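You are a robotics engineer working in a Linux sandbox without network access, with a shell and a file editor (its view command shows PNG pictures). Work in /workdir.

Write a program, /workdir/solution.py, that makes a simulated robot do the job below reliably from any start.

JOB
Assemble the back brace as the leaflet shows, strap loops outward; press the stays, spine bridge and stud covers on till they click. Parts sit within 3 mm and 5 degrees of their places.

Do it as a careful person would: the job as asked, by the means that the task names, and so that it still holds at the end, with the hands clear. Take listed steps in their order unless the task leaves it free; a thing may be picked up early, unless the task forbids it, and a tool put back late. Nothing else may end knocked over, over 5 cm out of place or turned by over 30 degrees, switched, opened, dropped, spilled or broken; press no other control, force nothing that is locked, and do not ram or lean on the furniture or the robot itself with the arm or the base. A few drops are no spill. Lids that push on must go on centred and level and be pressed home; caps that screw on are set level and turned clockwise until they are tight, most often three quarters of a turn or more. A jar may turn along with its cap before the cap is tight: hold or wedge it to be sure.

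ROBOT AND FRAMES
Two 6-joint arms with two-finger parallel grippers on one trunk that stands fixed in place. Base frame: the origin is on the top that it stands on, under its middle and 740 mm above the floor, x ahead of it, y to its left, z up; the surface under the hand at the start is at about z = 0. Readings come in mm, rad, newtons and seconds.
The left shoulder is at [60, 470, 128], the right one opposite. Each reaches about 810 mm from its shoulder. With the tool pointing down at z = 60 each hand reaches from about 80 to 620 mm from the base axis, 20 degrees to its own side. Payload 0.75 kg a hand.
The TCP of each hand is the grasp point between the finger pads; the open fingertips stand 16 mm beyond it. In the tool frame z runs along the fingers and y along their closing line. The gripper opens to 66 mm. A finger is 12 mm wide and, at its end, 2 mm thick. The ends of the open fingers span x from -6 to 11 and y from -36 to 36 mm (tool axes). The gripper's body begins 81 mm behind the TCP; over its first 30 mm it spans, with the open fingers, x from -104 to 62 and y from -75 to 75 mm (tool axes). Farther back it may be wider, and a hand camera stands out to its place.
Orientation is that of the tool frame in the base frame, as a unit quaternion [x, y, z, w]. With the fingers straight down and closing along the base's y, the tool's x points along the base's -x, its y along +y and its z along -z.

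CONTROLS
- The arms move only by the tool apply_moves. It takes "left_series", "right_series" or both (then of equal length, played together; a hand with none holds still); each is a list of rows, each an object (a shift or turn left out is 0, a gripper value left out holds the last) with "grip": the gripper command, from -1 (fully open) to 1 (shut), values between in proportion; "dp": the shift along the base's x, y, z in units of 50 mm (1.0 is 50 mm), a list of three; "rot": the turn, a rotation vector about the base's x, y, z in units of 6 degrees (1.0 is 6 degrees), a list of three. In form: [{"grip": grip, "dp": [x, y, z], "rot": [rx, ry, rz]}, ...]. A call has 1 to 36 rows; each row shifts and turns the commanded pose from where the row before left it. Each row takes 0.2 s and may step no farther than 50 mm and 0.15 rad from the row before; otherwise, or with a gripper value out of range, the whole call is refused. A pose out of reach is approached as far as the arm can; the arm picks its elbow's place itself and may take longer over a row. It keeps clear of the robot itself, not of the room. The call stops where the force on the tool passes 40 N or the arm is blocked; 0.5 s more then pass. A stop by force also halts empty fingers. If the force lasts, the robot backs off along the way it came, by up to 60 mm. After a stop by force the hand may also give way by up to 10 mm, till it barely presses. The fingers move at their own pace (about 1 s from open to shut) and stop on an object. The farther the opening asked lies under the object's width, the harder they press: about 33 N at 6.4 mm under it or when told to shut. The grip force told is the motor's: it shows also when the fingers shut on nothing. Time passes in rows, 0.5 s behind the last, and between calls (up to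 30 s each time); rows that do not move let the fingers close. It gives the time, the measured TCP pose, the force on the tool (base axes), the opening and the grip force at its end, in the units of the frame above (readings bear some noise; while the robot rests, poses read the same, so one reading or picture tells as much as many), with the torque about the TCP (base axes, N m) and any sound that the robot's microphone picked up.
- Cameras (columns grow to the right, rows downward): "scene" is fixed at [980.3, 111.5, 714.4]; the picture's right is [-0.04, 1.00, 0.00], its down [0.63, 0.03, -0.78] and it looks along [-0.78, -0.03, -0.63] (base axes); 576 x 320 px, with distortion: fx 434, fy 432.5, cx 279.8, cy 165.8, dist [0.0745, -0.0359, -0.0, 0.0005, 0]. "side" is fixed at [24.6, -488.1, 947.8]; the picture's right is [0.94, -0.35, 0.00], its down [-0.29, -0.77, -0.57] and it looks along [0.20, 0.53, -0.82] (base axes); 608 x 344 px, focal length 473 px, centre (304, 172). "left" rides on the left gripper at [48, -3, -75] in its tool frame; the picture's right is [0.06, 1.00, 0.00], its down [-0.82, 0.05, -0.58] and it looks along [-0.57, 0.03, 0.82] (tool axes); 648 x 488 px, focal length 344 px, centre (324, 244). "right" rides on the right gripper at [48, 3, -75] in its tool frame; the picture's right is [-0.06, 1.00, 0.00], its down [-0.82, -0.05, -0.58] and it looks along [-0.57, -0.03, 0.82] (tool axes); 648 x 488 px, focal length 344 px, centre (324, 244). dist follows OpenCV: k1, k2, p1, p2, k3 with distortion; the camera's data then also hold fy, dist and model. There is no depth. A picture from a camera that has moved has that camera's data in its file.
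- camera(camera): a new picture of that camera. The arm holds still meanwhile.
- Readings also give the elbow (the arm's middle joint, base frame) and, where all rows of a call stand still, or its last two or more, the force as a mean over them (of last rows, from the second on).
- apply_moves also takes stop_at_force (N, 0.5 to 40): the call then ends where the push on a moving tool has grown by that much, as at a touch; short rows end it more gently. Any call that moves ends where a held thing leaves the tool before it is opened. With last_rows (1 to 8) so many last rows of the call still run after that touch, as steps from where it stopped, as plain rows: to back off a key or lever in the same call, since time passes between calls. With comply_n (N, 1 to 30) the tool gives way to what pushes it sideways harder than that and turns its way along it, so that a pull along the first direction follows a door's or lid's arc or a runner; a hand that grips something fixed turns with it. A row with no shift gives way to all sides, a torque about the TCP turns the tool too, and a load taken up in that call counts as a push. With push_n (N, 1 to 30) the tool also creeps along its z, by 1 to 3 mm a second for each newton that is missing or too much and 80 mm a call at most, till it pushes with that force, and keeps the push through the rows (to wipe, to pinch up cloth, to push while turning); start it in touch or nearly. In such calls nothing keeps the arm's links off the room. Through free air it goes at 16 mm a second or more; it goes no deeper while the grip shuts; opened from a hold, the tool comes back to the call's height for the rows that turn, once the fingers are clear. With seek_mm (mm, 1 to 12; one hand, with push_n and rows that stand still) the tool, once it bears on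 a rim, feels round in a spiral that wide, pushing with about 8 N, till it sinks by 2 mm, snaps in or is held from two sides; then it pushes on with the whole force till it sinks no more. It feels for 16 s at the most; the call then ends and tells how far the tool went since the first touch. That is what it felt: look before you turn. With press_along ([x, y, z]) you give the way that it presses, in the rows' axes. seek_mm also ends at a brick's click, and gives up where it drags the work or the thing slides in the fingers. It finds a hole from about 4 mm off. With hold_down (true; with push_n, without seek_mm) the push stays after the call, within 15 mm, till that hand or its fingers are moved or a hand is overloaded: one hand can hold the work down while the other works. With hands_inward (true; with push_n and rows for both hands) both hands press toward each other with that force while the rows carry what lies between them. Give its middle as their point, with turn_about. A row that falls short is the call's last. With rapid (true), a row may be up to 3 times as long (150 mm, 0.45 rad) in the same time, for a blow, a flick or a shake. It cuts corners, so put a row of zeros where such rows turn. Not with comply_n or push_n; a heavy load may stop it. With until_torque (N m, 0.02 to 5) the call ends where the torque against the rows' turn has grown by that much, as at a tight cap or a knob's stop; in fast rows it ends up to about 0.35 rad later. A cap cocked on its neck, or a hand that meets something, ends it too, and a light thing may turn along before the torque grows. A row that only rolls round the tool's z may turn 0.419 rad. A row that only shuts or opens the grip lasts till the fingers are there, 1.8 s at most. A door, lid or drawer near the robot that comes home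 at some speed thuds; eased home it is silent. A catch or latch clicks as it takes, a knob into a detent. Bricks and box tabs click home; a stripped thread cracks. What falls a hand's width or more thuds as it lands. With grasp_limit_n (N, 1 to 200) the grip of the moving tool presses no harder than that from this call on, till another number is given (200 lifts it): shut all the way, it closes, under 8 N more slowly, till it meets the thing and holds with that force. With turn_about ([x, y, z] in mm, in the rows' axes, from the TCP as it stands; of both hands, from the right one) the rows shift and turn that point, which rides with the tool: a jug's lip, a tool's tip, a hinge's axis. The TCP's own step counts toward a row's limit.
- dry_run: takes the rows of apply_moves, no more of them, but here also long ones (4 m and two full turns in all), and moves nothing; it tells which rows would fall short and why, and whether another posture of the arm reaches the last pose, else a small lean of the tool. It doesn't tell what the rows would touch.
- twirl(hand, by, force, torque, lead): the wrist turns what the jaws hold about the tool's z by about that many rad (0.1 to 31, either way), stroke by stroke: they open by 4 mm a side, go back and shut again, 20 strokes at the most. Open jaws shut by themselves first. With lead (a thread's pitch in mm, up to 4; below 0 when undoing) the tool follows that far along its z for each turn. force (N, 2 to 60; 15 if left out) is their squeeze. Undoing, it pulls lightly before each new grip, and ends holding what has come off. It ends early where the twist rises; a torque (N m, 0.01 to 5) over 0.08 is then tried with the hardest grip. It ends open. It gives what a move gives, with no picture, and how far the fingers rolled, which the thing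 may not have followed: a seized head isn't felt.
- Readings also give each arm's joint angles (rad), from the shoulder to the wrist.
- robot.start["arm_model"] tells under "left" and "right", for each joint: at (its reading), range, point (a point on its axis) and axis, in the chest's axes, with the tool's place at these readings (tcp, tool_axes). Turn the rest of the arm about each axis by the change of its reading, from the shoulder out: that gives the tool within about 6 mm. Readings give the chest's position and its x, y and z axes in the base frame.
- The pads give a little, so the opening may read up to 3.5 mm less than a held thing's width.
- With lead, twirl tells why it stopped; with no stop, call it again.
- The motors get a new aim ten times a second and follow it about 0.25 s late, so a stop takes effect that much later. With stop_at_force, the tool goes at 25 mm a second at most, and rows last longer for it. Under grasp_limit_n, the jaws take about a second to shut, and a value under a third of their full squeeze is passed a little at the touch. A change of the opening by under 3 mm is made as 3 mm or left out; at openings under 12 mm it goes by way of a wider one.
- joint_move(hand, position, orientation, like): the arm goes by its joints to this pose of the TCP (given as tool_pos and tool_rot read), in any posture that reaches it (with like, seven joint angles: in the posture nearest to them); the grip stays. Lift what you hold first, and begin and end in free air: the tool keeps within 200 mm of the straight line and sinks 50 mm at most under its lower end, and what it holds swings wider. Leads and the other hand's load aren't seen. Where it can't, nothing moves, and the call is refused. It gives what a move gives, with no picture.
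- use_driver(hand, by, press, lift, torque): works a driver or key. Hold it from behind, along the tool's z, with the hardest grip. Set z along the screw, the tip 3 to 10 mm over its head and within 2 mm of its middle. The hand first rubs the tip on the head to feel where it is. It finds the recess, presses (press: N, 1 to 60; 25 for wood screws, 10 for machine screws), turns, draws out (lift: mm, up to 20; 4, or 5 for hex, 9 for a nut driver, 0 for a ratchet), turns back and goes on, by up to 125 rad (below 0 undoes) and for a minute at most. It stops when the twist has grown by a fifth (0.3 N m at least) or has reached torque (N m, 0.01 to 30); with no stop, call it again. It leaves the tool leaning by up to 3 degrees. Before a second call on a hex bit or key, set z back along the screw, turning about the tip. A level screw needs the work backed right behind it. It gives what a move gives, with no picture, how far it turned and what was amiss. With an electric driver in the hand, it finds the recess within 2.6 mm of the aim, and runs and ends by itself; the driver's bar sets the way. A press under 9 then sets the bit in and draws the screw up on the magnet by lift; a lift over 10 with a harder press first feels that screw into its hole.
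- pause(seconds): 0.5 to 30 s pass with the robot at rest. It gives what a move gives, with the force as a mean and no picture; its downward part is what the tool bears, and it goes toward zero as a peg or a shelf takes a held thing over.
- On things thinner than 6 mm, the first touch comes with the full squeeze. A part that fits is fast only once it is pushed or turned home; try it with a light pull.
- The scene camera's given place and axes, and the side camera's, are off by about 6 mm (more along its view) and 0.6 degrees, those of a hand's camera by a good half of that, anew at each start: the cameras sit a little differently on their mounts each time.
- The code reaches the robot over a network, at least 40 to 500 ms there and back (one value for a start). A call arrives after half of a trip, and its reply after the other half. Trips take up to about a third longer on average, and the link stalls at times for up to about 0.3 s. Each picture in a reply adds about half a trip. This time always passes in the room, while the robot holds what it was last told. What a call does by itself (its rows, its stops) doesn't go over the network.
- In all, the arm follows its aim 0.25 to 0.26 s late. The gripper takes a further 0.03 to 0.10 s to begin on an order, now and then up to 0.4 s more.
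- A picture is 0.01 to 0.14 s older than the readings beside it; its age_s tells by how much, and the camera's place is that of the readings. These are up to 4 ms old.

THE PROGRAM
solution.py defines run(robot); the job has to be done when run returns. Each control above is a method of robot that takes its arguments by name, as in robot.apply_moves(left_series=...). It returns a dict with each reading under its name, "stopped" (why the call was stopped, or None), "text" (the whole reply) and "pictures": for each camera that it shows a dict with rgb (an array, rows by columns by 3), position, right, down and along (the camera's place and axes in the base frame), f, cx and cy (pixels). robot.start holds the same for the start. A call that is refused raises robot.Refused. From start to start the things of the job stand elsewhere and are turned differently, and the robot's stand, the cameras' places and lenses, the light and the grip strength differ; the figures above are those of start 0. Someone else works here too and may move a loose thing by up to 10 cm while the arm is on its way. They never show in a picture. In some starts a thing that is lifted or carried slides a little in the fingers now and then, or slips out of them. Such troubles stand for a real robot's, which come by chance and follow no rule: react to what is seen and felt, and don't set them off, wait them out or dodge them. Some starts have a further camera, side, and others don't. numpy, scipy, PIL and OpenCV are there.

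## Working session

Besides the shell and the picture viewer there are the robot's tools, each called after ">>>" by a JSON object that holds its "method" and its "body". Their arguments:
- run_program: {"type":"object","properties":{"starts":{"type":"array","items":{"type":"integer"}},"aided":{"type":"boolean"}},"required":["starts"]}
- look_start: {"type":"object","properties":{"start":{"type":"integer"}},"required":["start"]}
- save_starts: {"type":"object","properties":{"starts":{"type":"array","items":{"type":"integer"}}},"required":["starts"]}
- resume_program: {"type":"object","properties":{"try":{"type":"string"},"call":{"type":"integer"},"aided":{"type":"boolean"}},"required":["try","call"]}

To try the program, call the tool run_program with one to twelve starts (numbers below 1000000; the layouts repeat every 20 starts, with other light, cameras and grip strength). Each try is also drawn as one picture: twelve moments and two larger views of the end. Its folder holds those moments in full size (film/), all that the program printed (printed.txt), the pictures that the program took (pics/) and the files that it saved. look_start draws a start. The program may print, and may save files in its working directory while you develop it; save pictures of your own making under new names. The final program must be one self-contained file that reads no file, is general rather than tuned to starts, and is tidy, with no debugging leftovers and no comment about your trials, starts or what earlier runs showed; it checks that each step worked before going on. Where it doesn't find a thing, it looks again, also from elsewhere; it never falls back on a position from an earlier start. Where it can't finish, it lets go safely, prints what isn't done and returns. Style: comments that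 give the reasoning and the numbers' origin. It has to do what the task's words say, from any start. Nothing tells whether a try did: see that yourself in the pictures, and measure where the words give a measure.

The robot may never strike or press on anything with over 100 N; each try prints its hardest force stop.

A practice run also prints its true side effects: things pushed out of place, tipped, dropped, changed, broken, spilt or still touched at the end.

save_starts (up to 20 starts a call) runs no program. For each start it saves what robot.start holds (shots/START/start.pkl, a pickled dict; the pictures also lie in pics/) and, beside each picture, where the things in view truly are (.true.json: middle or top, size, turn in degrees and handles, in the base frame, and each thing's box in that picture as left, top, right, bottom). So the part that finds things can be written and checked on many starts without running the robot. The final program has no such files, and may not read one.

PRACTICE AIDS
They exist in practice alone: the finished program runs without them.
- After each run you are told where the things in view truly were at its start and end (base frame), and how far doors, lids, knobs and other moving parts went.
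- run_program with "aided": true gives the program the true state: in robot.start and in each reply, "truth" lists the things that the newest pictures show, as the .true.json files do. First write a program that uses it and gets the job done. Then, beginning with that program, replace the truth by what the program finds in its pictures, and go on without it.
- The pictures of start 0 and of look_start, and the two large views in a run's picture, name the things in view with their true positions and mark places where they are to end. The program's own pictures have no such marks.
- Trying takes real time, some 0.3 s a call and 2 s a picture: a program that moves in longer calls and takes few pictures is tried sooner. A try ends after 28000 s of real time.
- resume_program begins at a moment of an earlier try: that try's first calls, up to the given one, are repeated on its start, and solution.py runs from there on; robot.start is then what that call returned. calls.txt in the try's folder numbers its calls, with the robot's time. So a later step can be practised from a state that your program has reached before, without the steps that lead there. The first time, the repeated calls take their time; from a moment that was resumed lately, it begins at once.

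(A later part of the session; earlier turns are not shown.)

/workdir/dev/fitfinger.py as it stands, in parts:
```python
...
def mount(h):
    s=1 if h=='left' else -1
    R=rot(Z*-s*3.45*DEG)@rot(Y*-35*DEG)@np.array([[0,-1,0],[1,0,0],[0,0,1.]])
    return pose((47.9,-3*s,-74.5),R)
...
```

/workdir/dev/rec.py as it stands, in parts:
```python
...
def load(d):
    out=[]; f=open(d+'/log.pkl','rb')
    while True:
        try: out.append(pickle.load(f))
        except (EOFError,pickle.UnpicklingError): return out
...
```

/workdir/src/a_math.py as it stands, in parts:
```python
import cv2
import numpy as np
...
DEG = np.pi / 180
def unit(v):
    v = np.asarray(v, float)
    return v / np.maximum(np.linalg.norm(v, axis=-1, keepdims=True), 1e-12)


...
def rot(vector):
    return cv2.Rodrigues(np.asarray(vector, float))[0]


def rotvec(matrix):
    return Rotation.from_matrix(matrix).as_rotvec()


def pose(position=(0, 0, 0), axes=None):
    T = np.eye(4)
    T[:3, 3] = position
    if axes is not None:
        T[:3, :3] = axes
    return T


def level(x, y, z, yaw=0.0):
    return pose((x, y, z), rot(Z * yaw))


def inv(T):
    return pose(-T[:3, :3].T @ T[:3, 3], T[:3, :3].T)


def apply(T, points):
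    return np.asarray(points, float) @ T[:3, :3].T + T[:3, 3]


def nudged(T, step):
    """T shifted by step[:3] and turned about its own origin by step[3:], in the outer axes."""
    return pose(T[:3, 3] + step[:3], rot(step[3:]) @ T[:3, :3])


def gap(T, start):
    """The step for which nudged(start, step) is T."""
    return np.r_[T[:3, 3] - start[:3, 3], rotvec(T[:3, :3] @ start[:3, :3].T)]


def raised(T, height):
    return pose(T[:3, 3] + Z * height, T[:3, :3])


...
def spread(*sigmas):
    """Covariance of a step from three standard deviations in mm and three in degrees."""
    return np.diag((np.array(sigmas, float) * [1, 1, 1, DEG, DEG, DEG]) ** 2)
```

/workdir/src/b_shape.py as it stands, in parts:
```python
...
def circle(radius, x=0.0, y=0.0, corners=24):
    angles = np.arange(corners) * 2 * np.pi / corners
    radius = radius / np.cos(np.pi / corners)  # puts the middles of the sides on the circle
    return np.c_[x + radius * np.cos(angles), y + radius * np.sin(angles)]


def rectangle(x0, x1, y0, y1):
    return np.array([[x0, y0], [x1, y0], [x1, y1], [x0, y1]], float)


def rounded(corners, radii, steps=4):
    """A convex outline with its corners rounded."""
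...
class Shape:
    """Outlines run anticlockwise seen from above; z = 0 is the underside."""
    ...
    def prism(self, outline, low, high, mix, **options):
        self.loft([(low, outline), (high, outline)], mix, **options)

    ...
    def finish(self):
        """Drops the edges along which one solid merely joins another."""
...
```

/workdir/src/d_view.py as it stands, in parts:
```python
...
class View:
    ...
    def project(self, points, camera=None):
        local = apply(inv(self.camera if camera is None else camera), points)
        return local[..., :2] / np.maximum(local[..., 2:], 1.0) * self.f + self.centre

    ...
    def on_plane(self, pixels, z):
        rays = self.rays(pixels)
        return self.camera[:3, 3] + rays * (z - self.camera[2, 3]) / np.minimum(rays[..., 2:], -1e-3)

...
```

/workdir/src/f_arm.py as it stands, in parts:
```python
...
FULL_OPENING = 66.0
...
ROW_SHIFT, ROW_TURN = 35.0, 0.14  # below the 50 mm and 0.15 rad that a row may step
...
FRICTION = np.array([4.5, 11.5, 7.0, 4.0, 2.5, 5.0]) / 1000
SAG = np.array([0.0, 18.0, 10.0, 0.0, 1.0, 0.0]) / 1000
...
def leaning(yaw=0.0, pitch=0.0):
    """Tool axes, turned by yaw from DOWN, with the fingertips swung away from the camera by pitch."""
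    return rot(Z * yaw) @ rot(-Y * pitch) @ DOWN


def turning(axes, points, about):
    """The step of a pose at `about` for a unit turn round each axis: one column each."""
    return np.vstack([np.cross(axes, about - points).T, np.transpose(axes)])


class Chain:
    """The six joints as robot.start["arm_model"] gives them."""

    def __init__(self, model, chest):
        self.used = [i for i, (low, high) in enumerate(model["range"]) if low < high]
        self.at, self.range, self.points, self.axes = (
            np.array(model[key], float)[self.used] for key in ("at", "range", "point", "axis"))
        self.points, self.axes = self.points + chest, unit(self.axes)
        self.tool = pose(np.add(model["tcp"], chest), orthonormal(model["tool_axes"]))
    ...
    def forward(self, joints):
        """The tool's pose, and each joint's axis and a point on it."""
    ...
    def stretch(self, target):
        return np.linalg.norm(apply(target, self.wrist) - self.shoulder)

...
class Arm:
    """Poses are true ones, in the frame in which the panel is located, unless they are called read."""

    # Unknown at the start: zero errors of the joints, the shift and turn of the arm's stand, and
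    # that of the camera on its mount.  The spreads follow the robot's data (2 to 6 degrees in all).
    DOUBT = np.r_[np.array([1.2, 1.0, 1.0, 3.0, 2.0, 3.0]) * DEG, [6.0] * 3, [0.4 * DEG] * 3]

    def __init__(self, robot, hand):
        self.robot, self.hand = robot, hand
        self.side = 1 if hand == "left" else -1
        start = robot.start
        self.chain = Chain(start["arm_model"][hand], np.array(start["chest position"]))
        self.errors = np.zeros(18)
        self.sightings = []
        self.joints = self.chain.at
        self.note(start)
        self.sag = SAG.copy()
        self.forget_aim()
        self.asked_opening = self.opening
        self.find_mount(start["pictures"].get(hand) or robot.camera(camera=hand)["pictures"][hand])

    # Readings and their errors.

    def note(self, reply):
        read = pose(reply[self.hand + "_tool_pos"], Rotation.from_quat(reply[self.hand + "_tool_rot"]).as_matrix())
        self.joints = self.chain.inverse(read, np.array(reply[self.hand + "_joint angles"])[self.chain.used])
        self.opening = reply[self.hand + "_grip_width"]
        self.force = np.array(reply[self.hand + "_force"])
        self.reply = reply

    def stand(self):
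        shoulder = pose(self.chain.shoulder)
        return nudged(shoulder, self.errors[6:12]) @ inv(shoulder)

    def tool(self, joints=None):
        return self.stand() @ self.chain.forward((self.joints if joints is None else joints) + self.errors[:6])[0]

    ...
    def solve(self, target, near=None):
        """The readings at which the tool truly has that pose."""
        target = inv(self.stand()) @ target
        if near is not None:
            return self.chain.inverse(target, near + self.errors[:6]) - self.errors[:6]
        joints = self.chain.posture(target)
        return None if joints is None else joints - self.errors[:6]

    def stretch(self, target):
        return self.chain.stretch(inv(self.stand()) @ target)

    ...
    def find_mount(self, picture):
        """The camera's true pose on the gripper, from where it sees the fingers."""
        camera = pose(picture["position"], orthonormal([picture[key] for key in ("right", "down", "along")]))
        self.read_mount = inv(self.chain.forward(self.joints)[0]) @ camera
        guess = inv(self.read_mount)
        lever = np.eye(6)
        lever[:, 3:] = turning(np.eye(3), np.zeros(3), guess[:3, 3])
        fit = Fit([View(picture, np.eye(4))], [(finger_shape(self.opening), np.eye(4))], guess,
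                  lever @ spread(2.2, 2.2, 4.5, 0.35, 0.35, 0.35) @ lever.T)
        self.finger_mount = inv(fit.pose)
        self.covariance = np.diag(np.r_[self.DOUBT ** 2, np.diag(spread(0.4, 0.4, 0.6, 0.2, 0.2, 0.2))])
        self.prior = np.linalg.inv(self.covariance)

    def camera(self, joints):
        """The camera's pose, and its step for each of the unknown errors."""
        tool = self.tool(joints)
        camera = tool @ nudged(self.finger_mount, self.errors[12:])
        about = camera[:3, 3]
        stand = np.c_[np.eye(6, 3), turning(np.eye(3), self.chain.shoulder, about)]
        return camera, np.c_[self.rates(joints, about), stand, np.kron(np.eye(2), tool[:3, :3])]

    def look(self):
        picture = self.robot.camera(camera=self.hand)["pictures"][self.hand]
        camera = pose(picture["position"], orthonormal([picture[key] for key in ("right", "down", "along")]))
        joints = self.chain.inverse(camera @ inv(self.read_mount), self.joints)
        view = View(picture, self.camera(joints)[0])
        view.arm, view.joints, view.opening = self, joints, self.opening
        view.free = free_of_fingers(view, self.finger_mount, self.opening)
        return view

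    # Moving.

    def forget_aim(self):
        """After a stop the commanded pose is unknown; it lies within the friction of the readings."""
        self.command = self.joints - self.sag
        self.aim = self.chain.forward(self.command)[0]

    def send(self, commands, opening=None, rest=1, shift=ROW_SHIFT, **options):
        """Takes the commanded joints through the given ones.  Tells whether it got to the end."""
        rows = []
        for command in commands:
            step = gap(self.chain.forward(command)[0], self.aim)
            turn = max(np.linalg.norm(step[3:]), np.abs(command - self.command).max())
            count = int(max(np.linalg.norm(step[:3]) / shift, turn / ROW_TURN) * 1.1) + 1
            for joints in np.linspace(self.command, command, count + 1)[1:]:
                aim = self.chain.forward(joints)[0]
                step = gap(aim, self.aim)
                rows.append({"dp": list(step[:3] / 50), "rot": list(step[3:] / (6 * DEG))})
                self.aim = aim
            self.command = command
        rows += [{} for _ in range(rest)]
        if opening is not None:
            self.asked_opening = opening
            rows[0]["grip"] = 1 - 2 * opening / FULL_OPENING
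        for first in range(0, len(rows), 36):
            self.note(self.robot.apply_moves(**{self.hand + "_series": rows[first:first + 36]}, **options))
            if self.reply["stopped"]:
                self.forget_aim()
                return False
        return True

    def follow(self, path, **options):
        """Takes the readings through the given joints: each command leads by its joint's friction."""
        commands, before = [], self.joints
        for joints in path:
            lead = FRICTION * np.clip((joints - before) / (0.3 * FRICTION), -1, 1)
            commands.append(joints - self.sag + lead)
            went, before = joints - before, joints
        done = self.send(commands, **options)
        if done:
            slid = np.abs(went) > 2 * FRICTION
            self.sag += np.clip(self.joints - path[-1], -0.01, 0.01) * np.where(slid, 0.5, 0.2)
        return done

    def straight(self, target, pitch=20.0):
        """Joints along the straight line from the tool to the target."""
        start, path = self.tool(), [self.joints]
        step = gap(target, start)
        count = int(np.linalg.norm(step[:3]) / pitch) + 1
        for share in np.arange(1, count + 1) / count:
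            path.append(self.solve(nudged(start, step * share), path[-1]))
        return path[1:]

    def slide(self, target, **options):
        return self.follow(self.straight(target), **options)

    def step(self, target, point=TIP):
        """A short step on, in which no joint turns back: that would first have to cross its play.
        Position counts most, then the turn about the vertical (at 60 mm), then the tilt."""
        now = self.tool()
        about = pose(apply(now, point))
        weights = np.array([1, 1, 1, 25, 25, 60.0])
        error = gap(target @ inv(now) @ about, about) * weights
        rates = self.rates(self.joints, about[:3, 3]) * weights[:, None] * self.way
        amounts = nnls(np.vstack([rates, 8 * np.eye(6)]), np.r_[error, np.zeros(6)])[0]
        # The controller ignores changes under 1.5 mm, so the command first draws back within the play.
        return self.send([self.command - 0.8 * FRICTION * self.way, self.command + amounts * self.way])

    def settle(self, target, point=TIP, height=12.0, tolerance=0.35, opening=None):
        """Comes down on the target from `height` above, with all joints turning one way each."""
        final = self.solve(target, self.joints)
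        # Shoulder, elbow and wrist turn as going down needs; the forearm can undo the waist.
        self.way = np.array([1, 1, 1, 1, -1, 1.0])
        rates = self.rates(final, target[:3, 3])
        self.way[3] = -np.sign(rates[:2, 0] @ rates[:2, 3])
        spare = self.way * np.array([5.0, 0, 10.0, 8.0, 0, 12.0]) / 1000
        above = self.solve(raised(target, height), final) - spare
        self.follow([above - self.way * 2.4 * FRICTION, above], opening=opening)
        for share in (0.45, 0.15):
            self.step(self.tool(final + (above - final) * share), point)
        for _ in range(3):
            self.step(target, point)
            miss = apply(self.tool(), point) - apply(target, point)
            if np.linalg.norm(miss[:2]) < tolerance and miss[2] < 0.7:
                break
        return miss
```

>>> {"method": "run_program", "body": {"starts": [0], "aided": true}}

```text
start 0: the program ran to its end; ended at 567 s after 302 calls; force stops 0; side effects: none; picture: runs/011_start0/film.png
truly, at the start (base frame, mm): pulley carrier middle [405.0, -128.0, 24.0], turned -90.0 degrees; lace pulley middle [171.0, 56.0, 4.0], turned 90.0 degrees; lace pulley middle [262.0, -242.0, 13.0], turned -96.0 degrees; lace pulley middle [116.0, -140.0, 4.0], turned -172.0 degrees; pulley cover middle [405.0, -215.0, 24.0], turned -90.0 degrees; pulley carrier middle [405.0, 222.0, 24.0], turned -90.0 degrees; lace pulley middle [190.0, -180.0, 13.0], turned 22.0 degrees; lace pulley middle [207.0, -47.0, 13.0], turned 158.0 degrees; lace pulley middle [123.0, -76.0, 4.0], turned -83.0 degrees; pulley cover middle [287.0, -298.0, 20.0], turned -103.0 degrees; short stay middle [405.0, 376.0, 21.0], turned -90.0 degrees; long stay middle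 [405.0, 420.0, 21.0], turned -90.0 degrees; long stay middle [405.0, 332.0, 21.0], turned -90.0 degrees; short stay middle [405.0, 288.0, 21.0], turned -90.0 degrees; stud cover middle [153.0, 215.0, 6.0], turned 79.0 degrees; stud cover middle [291.0, 339.0, 15.0], turned -84.0 degrees
truly, at the end (base frame, mm): pulley carrier middle [405.0, -128.0, 24.0], turned -90.0 degrees; lace pulley middle [171.0, 56.0, 4.0], turned 90.0 degrees; lace pulley middle [262.0, -242.0, 13.0], turned -96.0 degrees; lace pulley middle [116.0, -140.0, 4.0], turned -172.0 degrees; pulley cover middle [405.0, -215.0, 24.0], turned -90.0 degrees; pulley carrier middle [405.0, 222.0, 24.0], turned -90.0 degrees; lace pulley middle [190.0, -180.0, 13.0], turned 22.0 degrees; lace pulley middle [207.0, -47.0, 13.0], turned 158.0 degrees; lace pulley middle [123.0, -76.0, 4.0], turned -83.0 degrees; pulley cover middle [287.0, -298.0, 20.0], turned -103.0 degrees; short stay middle [405.0, 376.0, 21.0], turned -90.0 degrees; long stay middle [405.0, 420.0, 21.0], turned -90.0 degrees; long stay middle [405.0, 332.0, 21.0], turned -90.0 degrees; short stay middle [405.0, 288.0, 21.0], turned -90.0 degrees; stud cover middle [153.0, 215.0, 6.0], turned 79.0 degrees; stud cover middle [291.0, 339.0, 15.0], turned -84.0 degrees
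.8  0.7  0.5  0.3  0.0  0.0  0.1 -0.0 | -7.4 -1.2  1.4  3.3  7.1 [ 0.04  0.18 -0.33]
1 -3.1 -1.1 -0.4 -0.1 -0.8  0.6  0.4  1.7  1.1 | -2.2 -1.6 -0.1  0.4  0.5  0.7  0.9  0.8  0.8 | -11.1 -4.8 -2.4  2.4  6.6 [ 0.24 -0.01 -0.08]
2 -0.8 -0.1  1.8  1.6 -0.0 -0.9 -1.9 -2.8 -2.7 |  0.3  0.0  0.0 -0.2 -0.1 -0.1  0.2  0.3  0.3 | -10.8 -3.5  1.5  2.5  5.4 [-0.05 -0.01  0.34]
3 -2.7 -2.0 -0.3 -0.1  0.1  0.5  0.6  0.5  0.5 | -0.1 -0.2 -0.1  0.1  0.1  0.0  0.4  0.2  0.2 | -11.4 -5.0 -2.6  1.4  4.2 [-0.11 -0.01 -0.02]
1 -4.1 -1.3 -1.3 -0.0  0.5  0.7  0.7  0.5  0.3 | -1.9 -1.8  0.2  0.2  0.4  0.6  0.4  0.8  0.9 | -9.7 -6.6 -1.8 -0.2  1.3 [-0.32 -0.17 -0.17]
2 -1.9  0.2  0.2 -0.3 -0.2  1.1  1.0  0.6 -0.4 |  0.8  0.5  0.3  0.1  0.2 -0.1 -0.2 -0.6 -0.2 | -8.9 -4.3 -0.6  3.2  8.0 [ 0.36  0.17 -0.06]
3 -3.9 -3.5 -0.3  0.1  0.1  1.1  0.7 -0.1  0.7 | -1.2  0.9  0.9  1.1  0.1 -0.2 -0.0  0.1  0.0 | -10.3 -3.1  0.7  2.6  4.3 [ 0.19 -0.41  0.26]
1 -1.3 -1.4 -0.9 -0.5  1.3  1.5  1.8  0.7  0.5 | -1.0 -1.0 -1.2 -1.3 -1.3 -1.3 -0.9 -0.9 -0.8 | -9.2 -4.9  2.2  5.8  7.2 [-0.22  0.38 -0.99]
2  0.8 -0.7 -1.9 -1.0  1.0  0.1 -0.2 -0.9 -0.5 | -0.3 -0.4 -0.2  0.8  1.2  1.4  1.2  1.0  0.9 | -8.2 -6.9  0.3  1.4  4.4 [-0.11 -0.35 -1.12]
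3 -3.7 -1.5 -0.7  1.7  1.2  1.1  1.2  0.2  0.9 |  0.2  0.2  0.1 -0.1 -0.3 -0.4 -0.4 -0.5 -0.4 | -8.0 -0.0  5.6  7.1 10.1 [ 0.44  0.1  -0.65]
1 -4.4 -1.5 -1.7  1.0 -0.2  1.0  0.5  0.4  0.3 | -1.6 -0.5 -0.2  0.1  0.2  0.4  0.4  0.4  0.8 | -6.6 -4.2 -1.5  0.9  3.3 [-0.45 -0.31 -0.47]
2 -1.2  0.1 -0.5 -0.2  0.2  0.2 -0.1 -0.5  0.1 |  0.4  0.0  0.2 -0.0  0.1  0.2  0.0 -0.1 -0.0 | -7.9 -3.6  0.6  4.5  7.9 [0.34 0.26 0.12]
3 -4.4 -1.4 -0.7  0.1 -0.5  0.1  0.5  0.3 -0.1 | -1.0  0.7  0.8  0.2  0.2  0.1  0.1  0.2  0.2 | -12.3 -5.1 -1.9  0.6  3.5 [-0.24 -0.43  0.34]
1 -1.0 -1.1 -1.2  1.3  1.7  0.4  0.0  0.2  0.2 | -1.8 -1.7 -0.8  0.2  1.0  1.2  1.4  1.5  1.7 | -8.1 -6.9 -1.9 -0.9  2.7 [-0.37  0.12  0.19]
2 -1.5  1.9  1.6  0.9 -0.1 -1.6 -1.1 -1.6 -1.8 |  0.6 -0.3 -0.5 -0.5 -0.5 -0.0  0.1  0.1 -0.2 | -11.4 -5.9 -1.4  1.5  4.1 [-0.14  0.    0.22]
3 -2.4 -2.3 -0.6  0.2 -0.0 -0.5 -0.3  0.2 -0.3 | -2.3  0.2  0.4  0.5  0.4  0.5  0.2  0.2  0.0 | -6.6 -2.1  0.8  3.7  8.4 [ 0.64 -0.22 -0.62]
1 [[2.93 1.21 0.93 0.64 0.77 0.73 0.87 0.74 0.65]
 [2.31 1.15 0.72 0.51 0.63 0.79 0.8  0.89 1.04]]
2 [[1.12 0.88 1.08 0.76 0.52 0.86 0.91 1.21 1.17]
 [0.83 0.38 0.37 0.44 0.55 0.61 0.55 0.57 0.61]]
3 [[3.3  1.81 0.39 0.59 0.57 0.71 0.81 0.6  0.52]
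 [0.93 1.06 1.15 1.17 0.87 0.77 0.81 0.75 0.59]]
```

```bash
cd /workdir && head -30 runs/011_start0/printed.txt | sort -s -k1,1 | cut -c1-125
```

```text
1 -2.8 -0.5 -0.4  0.4  0.2 -0.2 -0.4 -0.7 -0.6 | -2.9 -0.8 -0.7  0.2  0.3  0.6  0.8  0.9  0.8 | -12.7 -8.5 -5.5 -4.5 -0.9 [-0
1 -3.3 -0.3 -0.6 -0.3 -0.4 -0.1  0.5  0.2  1.1 | -3.0 -1.2 -1.0  0.5  0.8  0.9  1.1  1.3  1.4 | -10.3 -4.2 -0.8  2.0  7.2 [ 0
1 -2.6 -1.1  0.2 -0.8 -0.3 -0.3  1.4  0.7  0.4 | -2.5 -0.6 -0.8 -0.5  0.2  1.0  0.9  1.0  1.4 | -10.2 -6.1 -5.1 -0.8 -0.1 [-0
1 -2.9 -1.6 -0.9  0.4  0.6  0.9  0.6 -0.1 -0.9 | -2.6 -0.6 -0.6 -0.3 -0.2 -0.3 -0.1  0.2  0.9 | -8.5 -3.6  2.3  3.3  6.8 [ 0.
1 -2.1 -1.4 -0.4  0.4 -0.1 -0.4  0.7  0.8 -0.2 | -2.8 -0.7 -0.8  0.0  0.1 -0.0 -0.0  0.2  0.2 | -8.5 -4.3 -2.3  0.9  1.6 [-0.
1 -3.1 -1.1 -0.4 -0.1 -0.8  0.6  0.4  1.7  1.1 | -2.2 -1.6 -0.1  0.4  0.5  0.7  0.9  0.8  0.8 | -11.1 -4.8 -2.4  2.4  6.6 [ 0
1 -4.1 -1.3 -1.3 -0.0  0.5  0.7  0.7  0.5  0.3 | -1.9 -1.8  0.2  0.2  0.4  0.6  0.4  0.8  0.9 | -9.7 -6.6 -1.8 -0.2  1.3 [-0.
1 -1.3 -1.4 -0.9 -0.5  1.3  1.5  1.8  0.7  0.5 | -1.0 -1.0 -1.2 -1.3 -1.3 -1.3 -0.9 -0.9 -0.8 | -9.2 -4.9  2.2  5.8  7.2 [-0.
1 -4.4 -1.5 -1.7  1.0 -0.2  1.0  0.5  0.4  0.3 | -1.6 -0.5 -0.2  0.1  0.2  0.4  0.4  0.4  0.8 | -6.6 -4.2 -1.5  0.9  3.3 [-0.
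1 -1.0 -1.1 -1.2  1.3  1.7  0.4  0.0  0.2  0.2 | -1.8 -1.7 -0.8  0.2  1.0  1.2  1.4  1.5  1.7 | -8.1 -6.9 -1.9 -0.9  2.7 [-0.
2  0.9  0.6 -0.1  0.1 -0.3 -0.2 -1.1 -0.8 -0.9 |  0.4  0.3  0.4 -0.2 -0.0 -0.9 -0.9 -1.0 -1.3 | -12.5 -7.8 -2.8  0.7  4.8 [-0
2 -1.2  0.6  0.3 -0.7 -0.6  0.9  0.3 -0.0 -0.1 |  0.3 -0.4 -0.4 -0.4 -0.4 -0.6 -0.6 -0.6 -0.5 | -14.2 -9.1 -6.2 -2.5  2.1 [-0
2 -0.0 -0.6  0.3 -0.2 -0.4 -0.4  0.2  0.4  1.1 |  0.6  0.0 -0.1 -0.2 -0.2 -0.3 -0.3 -0.5 -0.8 | -8.5 -5.4 -0.8  4.4  8.3 [ 0.
2  0.0  1.3  1.0  0.8  0.1 -1.4 -1.0 -1.3 -0.5 |  2.2 -0.8 -0.8 -0.8 -0.9 -0.7 -0.3 -0.1 -0.2 | -9.5 -5.5 -6.5 -3.5 -0.7 [-0.
2 -1.4  0.9  0.8 -0.1 -1.0 -0.5  0.0  0.6  0.3 |  0.4  0.2  0.2  0.2  0.2 -0.2 -0.2 -0.5 -0.4 | -11.4 -6.0 -4.4 -1.1  3.7 [-0
2 -0.8 -0.1  1.8  1.6 -0.0 -0.9 -1.9 -2.8 -2.7 |  0.3  0.0  0.0 -0.2 -0.1 -0.1  0.2  0.3  0.3 | -10.8 -3.5  1.5  2.5  5.4 [-0
2 -1.9  0.2  0.2 -0.3 -0.2  1.1  1.0  0.6 -0.4 |  0.8  0.5  0.3  0.1  0.2 -0.1 -0.2 -0.6 -0.2 | -8.9 -4.3 -0.6  3.2  8.0 [ 0.
2  0.8 -0.7 -1.9 -1.0  1.0  0.1 -0.2 -0.9 -0.5 | -0.3 -0.4 -0.2  0.8  1.2  1.4  1.2  1.0  0.9 | -8.2 -6.9  0.3  1.4  4.4 [-0.
2 -1.2  0.1 -0.5 -0.2  0.2  0.2 -0.1 -0.5  0.1 |  0.4  0.0  0.2 -0.0  0.1  0.2  0.0 -0.1 -0.0 | -7.9 -3.6  0.6  4.5  7.9 [0.3
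2 -1.5  1.9  1.6  0.9 -0.1 -1.6 -1.1 -1.6 -1.8 |  0.6 -0.3 -0.5 -0.5 -0.5 -0.0  0.1  0.1 -0.2 | -11.4 -5.9 -1.4  1.5  4.1 [-0
3 -3.6 -1.5  0.0  0.1 -0.5 -0.6  0.8  1.2  1.0 | -0.4  1.4  1.2  1.2  1.3  1.1  1.2  0.3  0.0 | -11.5 -5.4 -3.9  0.9  4.8 [ 0
3 -1.3 -1.2 -0.3 -0.2 -0.4 -0.3  0.1  0.1  0.0 | -0.3  1.6  1.8  1.9  2.0 -1.8 -1.8 -1.7 -1.1 | -7.3 -4.3 -1.9  0.2  2.4 [-0.
3 -3.8 -0.0 -0.1 -0.3 -0.9  0.6  1.1  0.7  0.2 |  0.2 -0.3  0.9  1.1  1.2  1.0  1.2  1.5  1.4 | -10.7 -7.4 -5.3 -0.5  0.6 [-0
3 -2.5 -0.4 -0.1 -0.5  0.3  1.2  1.4  1.0  0.3 | -0.3  2.2  2.3  2.3 -0.3 -0.2 -0.1 -0.0  0.1 | -9.3 -3.4  0.4  2.6  4.0 [ 0.
3 -3.6 -1.8  0.1 -0.1  0.1  0.1 -0.5 -0.2  0.1 |  0.7  0.8  0.7  0.5  0.3  0.0  0.0  0.1 -0.0 | -7.4 -1.2  1.4  3.3  7.1 [ 0.
3 -2.7 -2.0 -0.3 -0.1  0.1  0.5  0.6  0.5  0.5 | -0.1 -0.2 -0.1  0.1  0.1  0.0  0.4  0.2  0.2 | -11.4 -5.0 -2.6  1.4  4.2 [-0
3 -3.9 -3.5 -0.3  0.1  0.1  1.1  0.7 -0.1  0.7 | -1.2  0.9  0.9  1.1  0.1 -0.2 -0.0  0.1  0.0 | -10.3 -3.1  0.7  2.6  4.3 [ 0
3 -3.7 -1.5 -0.7  1.7  1.2  1.1  1.2  0.2  0.9 |  0.2  0.2  0.1 -0.1 -0.3 -0.4 -0.4 -0.5 -0.4 | -8.0 -0.0  5.6  7.1 10.1 [ 0.
3 -4.4 -1.4 -0.7  0.1 -0.5  0.1  0.5  0.3 -0.1 | -1.0  0.7  0.8  0.2  0.2  0.1  0.1  0.2  0.2 | -12.3 -5.1 -1.9  0.6  3.5 [-0
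3 -2.4 -2.3 -0.6  0.2 -0.0 -0.5 -0.3  0.2 -0.3 | -2.3  0.2  0.4  0.5  0.4  0.5  0.2  0.2  0.0 | -6.6 -2.1  0.8  3.7  8.4 [ 0.
```

```bash
cd /workdir && python - <<'EOF'
s=open('src/f_arm.py').read()
i=s.index("    # Moving.")
s=s[:i]+'''    # Moving.

    def sag(self, joints):
        """How far each joint rests off its command, for the weight that hangs from it."""
        return self.drift - DROOP * self.rates(joints, apply(self.tool(joints), -120 * Z))[2]

    def take_aim(self):
        """Rows count from the commanded pose, which is unknown at the start and after a stop.  A
        move by joints to where the arm stands anyway sets it."""
        self.command = self.joints - self.sag(self.joints)
        self.aim = self.chain.forward(self.command)[0]
        like = np.zeros(7)
        like[self.chain.used] = self.command
        self.note(self.robot.joint_move(hand=self.hand, position=list(self.aim[:3, 3]), like=list(like),
                                        orientation=list(Rotation.from_matrix(self.aim[:3, :3]).as_quat())))

    def send(self, commands, opening=None, rest=1, shift=ROW_SHIFT, **options):
        """Takes the commanded joints through the given ones.  Tells whether it got to the end."""
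        rows = []
        for command in commands:
            step = gap(self.chain.forward(command)[0], self.aim)
            turn = max(np.linalg.norm(step[3:]), np.abs(command - self.command).max())
            count = int(max(np.linalg.norm(step[:3]) / shift, turn / ROW_TURN) * 1.1) + 1
            for joints in np.linspace(self.command, command, count + 1)[1:]:
                aim = self.chain.forward(joints)[0]
                step = gap(aim, self.aim)
                rows.append({"dp": list(step[:3] / 50), "rot": list(step[3:] / (6 * DEG))})
                self.aim = aim
            self.command = command
        rows += [{} for _ in range(rest)]
        if opening is not None:
            self.asked_opening = opening
            rows[0]["grip"] = 1 - 2 * opening / FULL_OPENING
        for first in range(0, len(rows), 36):
            self.note(self.robot.apply_moves(**{self.hand + "_series": rows[first:first + 36]}, **options))
            if self.reply["stopped"]:
                self.take_aim()
                return False
        return True

    def follow(self, path, **options):
        """Takes the readings through the given joints: each command leads by its joint's friction."""
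        commands, before = [], self.joints
        for joints in path:
            went, before = joints - before, joints
            commands.append(joints - self.sag(joints) + self.friction * np.clip(went / (0.3 * FRICTION), -1, 1))
        done = self.send(commands, **options)
        if done:
            miss = np.clip(self.joints - path[-1], -0.008, 0.008) * (np.abs(went) > 2 * FRICTION)
            self.drift = self.drift + 0.15 * miss
            self.friction = np.clip(self.friction - 0.1 * miss * np.sign(went), FRICTION / 2, FRICTION * 2)
        return done

    def straight(self, target, pitch=20.0):
        """Joints along the straight line from the tool to the target."""
        start, path = self.tool(), [self.joints]
        step = gap(target, start)
        count = int(np.linalg.norm(step[:3]) / pitch) + 1
        for share in np.arange(1, count + 1) / count:
            path.append(self.solve(nudged(start, step * share), path[-1]))
        return path[1:]

    def slide(self, target, **options):
        return self.follow(self.straight(target), **options)

    def miss(self, target, point):
        return apply(target, point) - apply(self.tool(), point)

    def sink(self, depth, target=None, point=TIP, gain=0.5):
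        """A short step down, steering a point of the tool toward its place in the target pose.

        Going down keeps shoulder, elbow and wrist sliding, so they follow small corrections; the
        controller scatters their aims by half a millimetre, hence the gain.  The other joints
        stand still, and are taken across their play only where they are out."""
        now = self.tool()
        rates = self.rates(self.joints, apply(now, point))
        across = unit(rates[:3, 0])
        miss = np.zeros(3) if target is None else self.miss(target, point) * [1, 1, 0]
        shift = gain * (miss - across * (miss @ across)) - Z * depth
        change = np.linalg.solve(rates, np.r_[shift, 0, 0, 0])
        command = self.command + change
        turns = np.zeros(6)
        if abs(miss @ across) > 0.25:
            turns[0] = miss @ across / np.linalg.norm(rates[:3, 0])
        yaw = 0 if target is None else gap(target, now)[5] - turns[0] * rates[5, 0]
        if abs(yaw) > 0.25 * DEG:
            turns[5] = yaw / rates[5, 5]
        still = [0, 3, 5]
        turns += change * (np.abs(change) > 0.001)
        command[still] = (self.joints - self.sag(self.joints) + turns + 0.8 * self.friction * np.sign(turns))[still]
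        return self.send([command], shift=2.0)

    def settle(self, target, point=TIP, steps=4, opening=None):
        """Comes down on the target in steps of 2.5 mm."""
        final = self.solve(target, self.joints)
        above = self.solve(raised(target, 2.5 * steps), final)
        self.follow([self.solve(raised(target, 2.5 * steps + 14), above)], opening=opening, rest=0)
        self.follow([above], shift=6.0)
        for left in range(steps, 0, -1):
            self.sink(max(1.6, -self.miss(target, point)[2] / left), target, point, 0.8 if left == steps else 0.5)
            if self.miss(target, point)[2] > -0.8:
                break
        return self.miss(target, point)
'''
s=s.replace("""        self.sag = SAG.copy()
        self.forget_aim()
        self.asked_opening = self.opening
        self.find_mount(start["pictures"].get(hand) or robot.camera(camera=hand)["pictures"][hand])
""","""        self.asked_opening = self.opening
        self.find_mount(start["pictures"].get(hand) or robot.camera(camera=hand)["pictures"][hand])
        self.drift, self.friction = np.zeros(6), FRICTION
        self.take_aim()
""")
import re
s=re.sub(r"SAG = .*","DROOP = np.array([0.0, 0.039, 0.033, 0.1, 0.05, 0.0]) / 1000  # rad for each mm of the gripper's lever",s)
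open('src/f_arm.py','w').write(s)
EOF
cat > solution.py <<'EOF'
import sys; sys.path.insert(0,'/workdir/dev')
from core import *; from rec import Rec
import pickle
np.set_printoptions(precision=1,suppress=True,linewidth=200)
def run(robot):
    robot=Rec(robot); rng=np.random.default_rng(1); out=[]; dat=[]
    A={h:Arm(robot,h) for h in('left','right')}
    for h,o in(('left','right'),('right','left')):
        a=A[h]; b=A[o]; b.follow([b.solve(pose((250,b.side*380,260),leaning()))])
        for i in range(14):
            while True:
                T=pose((rng.uniform(200,440),a.side*rng.uniform(-30,280),110),leaning(rng.choice([0,0,-a.side*1.5]),rng.uniform(0,.35)))
                if a.solve(raised(T,40)) is not None: break
            q=a.joints; a.follow([a.solve(raised(T,40))]); n=robot.n
            dat.append((h,a.joints-q,a.joints-a.command,a.rates(a.joints,apply(a.tool(),-120*Z))[2]))
            r=unit((T[:3,3]-a.chain.shoulder)*[1,1,0]); B=np.array([r,np.cross(Z,r),Z])
            m=B@a.settle(T); n=robot.n-n; e=gap(a.tool(),T)[3:]/DEG; ms=[]
            for k in(3,6):
                a.sink(3,T); ms+=list(B@a.miss(raised(T,-k),TIP))
            print(h[0],n,round(a.stretch(T)),m,e,np.array(ms)); out.append(np.r_[m,e,ms])
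        print(a.drift*1000,a.friction*1000)
    print(np.sqrt((np.array(out)**2).mean(0)).round(2).tolist(),np.mean(out,0)); pickle.dump(dat,open('out.pkl','wb'))
EOF
```

```text
(no output)
```

>>> {"method": "run_program", "body": {"starts": [3], "aided": true}}

```text
start 3: the program ran to its end; ended at 349 s after 256 calls; force stops 0; side effects: none; picture: runs/012_start3/film.png
truly, at the start (base frame, mm): pulley carrier middle [320.0, -52.0, 22.0], turned -90.0 degrees; lace pulley middle [283.0, -186.0, 13.0], turned -94.0 degrees; lace pulley middle [178.0, -133.0, 9.0], turned 104.0 degrees; lace pulley middle [109.0, -75.0, 4.0], turned 141.0 degrees; pulley cover middle [457.0, -185.0, 16.0], turned 88.0 degrees; pulley carrier middle [405.0, 272.0, 24.0], turned -90.0 degrees; lace pulley middle [141.0, -179.0, 4.0], turned 98.0 degrees; lace pulley middle [142.0, 35.0, 4.0], turned 139.0 degrees; lace pulley middle [120.0, 120.0, 4.0], turned 111.0 degrees; pulley cover middle [365.0, -268.0, 16.0], turned 90.0 degrees; short stay middle [405.0, 426.0, 21.0], turned -90.0 degrees; long stay middle [405.0, 470.0, 21.0], turned -90.0 degrees; long stay middle [405.0, 382.0, 21.0], turned -90.0 degrees; short stay middle [405.0, 338.0, 21.0], turned -90.0 degrees; stud cover middle [238.0, 394.0, 15.0], turned -35.0 degrees; stud cover middle [141.0, 363.0, 6.0], turned 160.0 degrees
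truly, at the end (base frame, mm): pulley carrier middle [320.0, -52.0, 22.0], turned -90.0 degrees; lace pulley middle [283.0, -186.0, 13.0], turned -94.0 degrees; lace pulley middle [178.0, -133.0, 9.0], turned 104.0 degrees; lace pulley middle [109.0, -75.0, 4.0], turned 141.0 degrees; pulley cover middle [457.0, -185.0, 16.0], turned 88.0 degrees; pulley carrier middle [405.0, 272.0, 24.0], turned -90.0 degrees; lace pulley middle [141.0, -179.0, 4.0], turned 98.0 degrees; lace pulley middle [142.0, 35.0, 4.0], turned 139.0 degrees; lace pulley middle [120.0, 120.0, 4.0], turned 111.0 degrees; pulley cover middle [365.0, -268.0, 16.0], turned 90.0 degrees; short stay middle [405.0, 426.0, 21.0], turned -90.0 degrees; long stay middle [405.0, 470.0, 21.0], turned -90.0 degrees; long stay middle [405.0, 382.0, 21.0], turned -90.0 degrees; short stay middle [405.0, 338.0, 21.0], turned -90.0 degrees; stud cover middle [238.0, 394.0, 15.0], turned -35.0 degrees; stud cover middle [141.0, 363.0, 6.0], turned 160.0 degrees
l 6 332 [-0.6 -0.4 -0.5] [ 0.1 -0.1  0.4] [ 0.2 -0.4 -0.2  0.1  0.3 -1.2]
l 6 437 [0.4 0.2 1.1] [ 0.   0.3 -0.1] [-0.   0.2  0.4 -0.1  0.3 -0.2]
l 6 417 [-0.1  0.1  0. ] [0.1 0.1 0.2] [-0.2  0.6 -0.2 -0.4  0.6 -0.2]
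l 6 485 [ 0.1  0.5 -1. ] [ 0.1 -0.1  0.1] [-0.5  0.5 -0.7 -0.3 -0.4 -1.1]
l 6 432 [-0.5 -0.6  0.1] [ 0.1 -0.2  0.2] [-0.7 -0.6 -0.2  0.4 -0.7 -0.1]
l 6 474 [-0.   0.3  0.9] [-0.1 -0.   0.1] [ 0.9  0.3 -0.2  0.3 -0.1  0.5]
l 6 414 [0.9 0.  0.1] [0.1 0.2 0. ] [0.3 0.5 0.2 0.1 0.8 0.1]
l 6 478 [ 0.4  0.3 -0.6] [0.1 0.1 0.2] [-0.6 -0.  -0.5 -0.4 -0.2 -0.7]
l 6 319 [-0.1  0.8 -0.1] [-0.1 -0.1 -0.1] [-0.2  0.9 -0.4  0.3  0.6  0.3]
l 6 400 [0.1 0.4 0.5] [ 0.2  0.2 -0.1] [ 0.3  0.4  0.4 -0.4  0.5  0.1]
l 6 361 [0.7 0.4 0.3] [ 0.5  0.4 -0.3] [-0.4  0.5  0.6  0.3  0.7  0. ]
l 6 518 [ 0.1 -0.2  1.2] [ 0.1  0.  -0.2] [ 0.5 -0.1  1.   0.8 -0.2  1.3]
l 6 409 [-0.7  0.3 -1.3] [0.4 0.4 0.1] [-1.2  0.1 -1.5 -0.5  0.  -1.2]
l 6 470 [ 0.  -0.5 -0.1] [0.1 0.1 0.1] [-0.2 -0.5 -0.4 -0.1 -0.2 -0.3]
[ 1.7  2.4 -3.2  0.8  1.1  5. ] [4.2 9.5 7.9 2.6 1.2 4.9]
r 6 435 [-0.3 -0.  -1.1] [ 0.  -0.1  0.1] [-0.1 -0.  -0.4 -0.1 -0.  -0.1]
r 6 527 [-0.4  0.5 -1. ] [ 0.  -0.2 -0.2] [-0.3  0.5 -1.4 -0.3  0.5 -1. ]
r 6 425 [-0.5 -0.  -0.1] [-0.2  0.2  0. ] [ 0.1  0.1  0.1 -0.6  0.1  0.8]
r 6 379 [-0.1  0.7 -0.4] [-0.2 -0.  -0. ] [-0.1  0.9 -0.6  0.3  0.7  0.1]
r 6 420 [ 0.4 -0.  -0.5] [-0.2  0.3  0.1] [-0.2  0.1 -1.4 -0.8 -0.3 -1.4]
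r 6 435 [-0.6 -0.6  1.6] [-0.3  0.3  0.2] [ 0.  -0.5  0.6 -0.2 -0.4 -0.5]
r 6 365 [-0.2  0.5  0.9] [-0.4  0.  -0.3] [-0.2  0.2  0.6 -0.   0.7  0.6]
r 6 456 [-0.1 -0.5 -0.1] [0.2 0.4 0.1] [-0.7 -0.3 -0.7 -0.1 -0.3 -0.7]
r 6 449 [ 0.4 -0.2  0.5] [-0.4  0.2  0.3] [-0.2 -0.2  0.1  0.3  0.5  0.2]
r 6 537 [0.3 0.2 0.7] [-0.  -0.   0.2] [ 0.1 -0.3  0.3  0.2 -0.6  3.1]
r 6 385 [ 0.1  0.  -0.7] [-0.3  0.2 -0. ] [ 0.2 -0.  -0.6  0.2 -0.  -1. ]
r 6 456 [-0.3  0.3 -0.2] [-0.1 -0.2 -0.1] [-0.2  0.1  0.2  0.3 -0.  -0. ]
r 6 381 [-0.2  0.4  0.4] [ 0.1 -0.1 -0.2] [ 0.   0.3  0.5 -0.1  0.1  0.3]
r 6 497 [-0.2 -0.1 -0.2] [-0.1 -0.  -0. ] [ 0.  -0.1 -0.7  0.   0.  -0.2]
[-0.4  0.9 -2.6 -0.8  1.8 -1.8] [5.5 9.7 6.4 2.3 1.8 7.1]
[0.39, 0.39, 0.72, 0.21, 0.2, 0.18, 0.42, 0.4, 0.66, 0.35, 0.43, 0.89] [-0.   0.1  0.  -0.   0.1  0.  -0.1  0.1 -0.2 -0.   0.1 -0.1]
```

```bash
cd /workdir
cat > src/c_parts.py <<'EOF'
# ----------------------------------------------------------------------------------------------
# The kit.  Sizes were measured in close pictures of the hand cameras.  The world frame has its
# origin on the table under the panel's post, with x along the spine toward the panel's longer end.
# ----------------------------------------------------------------------------------------------

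BOARD_TOP, RAIL_TOP, PANEL_TOP = 9.0, 17.0, 12.5
STUD_X, STUD_Y, STUD_HEIGHT = 60.0, 90.0, 25.0
POST_HEIGHT = 16.0
PIN_X, PIN_TOP = 31.0, 14.0
VENTS = np.array([[16.0 * i, y] for y in (-32, 32) for i in range(-3, 4)])


def mirrored(half, radii):
    return rounded(half + [(x, -y) for x, y in half[::-1]], radii + radii[::-1])


def panel_shape():
    shape = Shape()
    outline = mirrored([(-98, -39.5), (-82, -112), (78, -112), (112.4, -33.7)], [30, 16, 16, 30])
    shape.rim(outline, PANEL_TOP, GREY, crease=BRIGHT)
    for x, y in VENTS:
        shape.rim(circle(2.83, x, y, 12), PANEL_TOP, WHITE, hole=True)
    for x in (-STUD_X, STUD_X):
        for y in (-STUD_Y, STUD_Y):
            shape.prism(circle(3.5, x, y, 12), PANEL_TOP, PANEL_TOP + STUD_HEIGHT, None)
    shape.prism(rectangle(-3.5, 3.5, -3.5, 3.5), PANEL_TOP, PANEL_TOP + POST_HEIGHT, None)
    return shape.finish()


PANEL = panel_shape()
EOF
python - <<'EOF'
s=open('src/f_arm.py').read()
s=s.replace('''    # Unknown at the start: zero errors of the joints, the shift and turn of the arm's stand, and
    # that of the camera on its mount.  The spreads follow the robot's data (2 to 6 degrees in all).
    DOUBT = np.r_[np.array([1.2, 1.0, 1.0, 3.0, 2.0, 3.0]) * DEG, [6.0] * 3, [0.4 * DEG] * 3]
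''','''    # Unknown at the start: the joints' zeros (the robot's data give 2 to 6 degrees in all), where
    # the arm stands from the panel, and what the fingers leave open about the camera's mount.
    PRIOR = np.diag(1 / np.r_[(np.array([0.1, 1.5, 1.5, 3.0, 2.5, 3.0]) * DEG) ** 2,
                              np.diag(spread(40, 40, 6, 0.4, 0.4, 6)), np.diag(spread(0.4, 0.4, 0.6, 0.2, 0.2, 0.2))])
    UNEXPLAINED = spread(0.2, 0.2, 0.2, 0.06, 0.06, 0.06)  # of the camera's pose, once these are known
''')
s=s.replace('''        self.errors = np.zeros(18)
''','''        self.base = np.eye(4)  # the robot's base frame in the world frame, roughly
        self.errors, self.covariance = np.zeros(18), np.linalg.inv(self.PRIOR)
''')
s=s.replace("return nudged(shoulder, self.errors[6:12]) @ inv(shoulder)","return nudged(self.base @ shoulder, self.errors[6:12]) @ inv(shoulder)")
s=s.replace("turning(np.eye(3), self.chain.shoulder, about)]","turning(np.eye(3), apply(self.stand(), self.chain.shoulder), about)]")
s=s.replace('''        self.covariance = np.diag(np.r_[self.DOUBT ** 2, np.diag(spread(0.4, 0.4, 0.6, 0.2, 0.2, 0.2))])
        self.prior = np.linalg.inv(self.covariance)
''','')
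s=s.replace('''    # Moving.
''','''    def sight(self, view, bodies, others=(), guess=None):
        """Fits fixed bodies, given in the world frame, to a view.  Returns the fit and the camera's
        pose that it implies.  A guess is a camera pose and its covariance about the world's origin."""
        camera, rates = self.camera(view.joints)
        if guess is None:
            lever = shifting(camera[:3, 3], np.zeros(3))
            guess = camera, lever @ (rates @ self.covariance @ rates.T + 2 * self.UNEXPLAINED) @ lever.T
        view.camera = guess[0]
        fit = Fit([view], bodies, np.eye(4), guess[1], others)
        view.camera = camera
        return fit, inv(fit.pose) @ guess[0]

    def learn(self, view, fit, camera):
        """Adds a sighting and solves for the errors again, from all sightings so far."""
        lever = shifting(camera[:3, 3], np.zeros(3))
        information = lever.T @ fit.information @ lever
        information = np.linalg.solve(np.eye(6) + information @ self.UNEXPLAINED, information)
        self.sightings.append((view.joints, camera, information))
        for _ in range(4):
            normal, pull = self.PRIOR.copy(), -self.PRIOR @ self.errors
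            for joints, seen, information in self.sightings:
                expected, rates = self.camera(joints)
                miss = gap(seen, expected)
                weight = 1 if seen is camera and _ < 2 else 1 / (1 + miss @ information @ miss / 20)
                normal += weight * rates.T @ information @ rates
                pull += weight * rates.T @ information @ miss
            self.covariance = np.linalg.inv(normal)
            self.errors = self.errors + self.covariance @ pull
        view.camera = self.camera(view.joints)[0]

    # Moving.
''')
s=s.replace('''        lever = np.eye(6)
        lever[:, 3:] = turning(np.eye(3), np.zeros(3), guess[:3, 3])
''','''        lever = shifting(np.zeros(3), guess[:3, 3])
''')
s=s.replace('''class Chain:''','''def shifting(pivot, about):
    """Turns a step of a body about the pivot into the same step about another point."""
    return np.c_[np.eye(6, 3), turning(np.eye(3), pivot, about)]


class Chain:''')
s=s.replace("stand = np.c_[np.eye(6, 3), turning(np.eye(3), apply(self.stand(), self.chain.shoulder), about)]","stand = shifting(apply(self.stand(), self.chain.shoulder), about)")
open('src/f_arm.py','w').write(s)
EOF
cat > src/g_find.py <<'EOF'
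# ----------------------------------------------------------------------------------------------
# Finding things that may lie anywhere.
# ----------------------------------------------------------------------------------------------

def dark_spots(view):
    """Where small round spots lie at the panel's height that hold less blue than their surroundings."""
    blue = np.log(view.smooth[..., 2] + 8)
    spots = []
    for size in (1.6, 2.6, 4.2):  # px; a vent is 5 to 16 px wide from 400 to 120 mm
        inner = cv2.GaussianBlur(blue, (0, 0), size * 0.6)
        ring = np.rint(circle(2.6 * size, corners=10)).astype(int)
        depth = np.min([np.roll(inner, (y, x), (0, 1)) for x, y in ring], 0) - inner
        rows, columns = np.nonzero((depth > 0.08) & (depth == cv2.dilate(depth, np.ones((7, 7)))) & view.free)
        spots += [(depth[r, c], c, r) for r, c in zip(rows, columns)]
    found = []
    for _, column, row in sorted(spots, reverse=True):
        point = view.on_plane([column, row], PANEL_TOP)
        if np.linalg.norm(point - view.camera[:3, 3]) < 520 and all(np.hypot(*(point[:2] - p)) > 6 for p in found):
            found.append(point[:2])
    return np.array(found[:120]).reshape(-1, 2)


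def panel_guesses(view):
    """Camera poses in the world frame under which the panel's two rows of vents meet such spots."""
    spots = dark_spots(view) @ [1, 1j]
    vents = VENTS @ [1, 1j]
    ranked = {}
    for a, b in itertools.permutations(spots, 2):
        if abs(abs(b - a) / 32 - 1) > 0.14:  # a tilt of some degrees changes the scale so much
            continue
        for first in vents[:5]:
            scale, centre = (b - a) / 32, a - first * (b - a) / 32
            for limit in (6, 4, 3):
                distance = np.abs(spots - (centre + scale * vents)[:, None])
                met = distance.min(1) < limit
                if met.sum() < 6:
                    break
                scale, centre = np.polyfit(vents[met], spots[distance.argmin(1)[met]], 1)
            else:
                if min(met[:7].sum(), met[7:].sum()) >= 2:
                    key = (round(centre.real / 8), round(centre.imag / 8), round(np.angle(scale) / 0.3))
                    ranked[key] = met.sum(), VENTS[met], spots[distance.argmin(1)[met]]
    guesses = []
    for _, model, seen in sorted(ranked.values(), key=lambda entry: -entry[0])[:5]:
        pixels = view.project(np.c_[seen.real, seen.imag, np.full(len(seen), PANEL_TOP)])
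        lens = np.array([[view.f, 0, view.centre[0]], [0, view.f, view.centre[1]], [0, 0, 1]])
        for sign in (1, -1):  # the vents look the same from either end
            points = np.c_[sign * model, np.full(len(model), PANEL_TOP)]
            scale, centre = np.polyfit(sign * model @ [1, 1j], seen, 1)
            rough = inv(view.camera) @ level(centre.real, centre.imag, 0, np.angle(scale))
            turn, shift = cv2.solvePnPRefineLM(points, pixels, lens, None, rotvec(rough[:3, :3]), rough[:3, 3].copy())
            guesses.append(inv(pose(shift.ravel(), rot(turn))))
    return guesses


def find_panel(view):
    """The panel's fit in a view of an arm that is not yet calibrated, and the camera's pose."""
    best = None
    for camera in panel_guesses(view):
        if np.linalg.norm(camera[2, :3] - view.camera[2, :3]) > 12 * DEG:
            continue
        fit, camera = view.arm.sight(view, [(PANEL, np.eye(4))], guess=(camera, spread(1, 1, 4, 1.5, 1.5, 1)))
        if fit.seen > 120 and fit.support > 0.65 and (best is None or fit.support > best[0].support):
            best = fit, camera
    return best
EOF
sed -i 's/^import cv2$/import itertools\n\nimport cv2/' src/a_math.py
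cat > dev/tpanel.py <<'EOF'
import sys,pickle,time; sys.path.insert(0,'dev')
from core import *
np.set_printoptions(precision=2,suppress=True,linewidth=200)
class Fake:
    def __init__(s,st): s.start=st
    def joint_move(s,**k): return s.start
    def camera(s,camera): return s.start
for n in range(20):
    st=pickle.load(open(f'shots/{n}/start.pkl','rb'))
    for h in('left','right'):
        a=Arm(Fake(st),h); v=a.look(); t=time.time(); r=find_panel(v); sp=len(dark_spots(v))
        if r is None: print(n,h,sp,'none',len(panel_guesses(v))); continue
        P=v.camera@inv(r[1]); print(n,h,sp,r[0].count,round(r[0].support,2),P[:3,3],rotvec(P[:3,:3])/DEG,round(time.time()-t,1))
EOF
python dev/tpanel.py
```

```text
 ** On entry to DLASCL parameter number  4 had an illegal value
 ** On entry to DLASCL parameter number  4 had an illegal value
 ** On entry to ZLASCL parameter number  4 had an illegal value
 ** On entry to DLASCL parameter number  5 had an illegal value
 ** On entry to ZLASCL parameter number  4 had an illegal value
numpy/lib/_polynomial_impl.py:674: RuntimeWarning: divide by zero encountered in divide
  lhs /= scale
numpy/lib/_polynomial_impl.py:674: RuntimeWarning: invalid value encountered in divide
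  lhs /= scale
Traceback (most recent call last):
  File "/workdir/dev/tpanel.py", line 11, in <module>
    a=Arm(Fake(st),h); v=a.look(); t=time.time(); r=find_panel(v); sp=len(dark_spots(v))
                                                    ~~~~~~~~~~^^^
  File "/workdir/src/g_find.py", line 59, in find_panel
    for camera in panel_guesses(view):
                  ~~~~~~~~~~~~~^^^^^^
  File "/workdir/src/g_find.py", line 38, in panel_guesses
    scale, centre = np.polyfit(vents[met], spots[distance.argmin(1)[met]], 1)
                    ~~~~~~~~~~^^^^^^^^^^^^^^^^^^^^^^^^^^^^^^^^^^^^^^^^^^^^^^^
numpy.linalg.LinAlgError: SVD did not converge in Linear Least Squares
```

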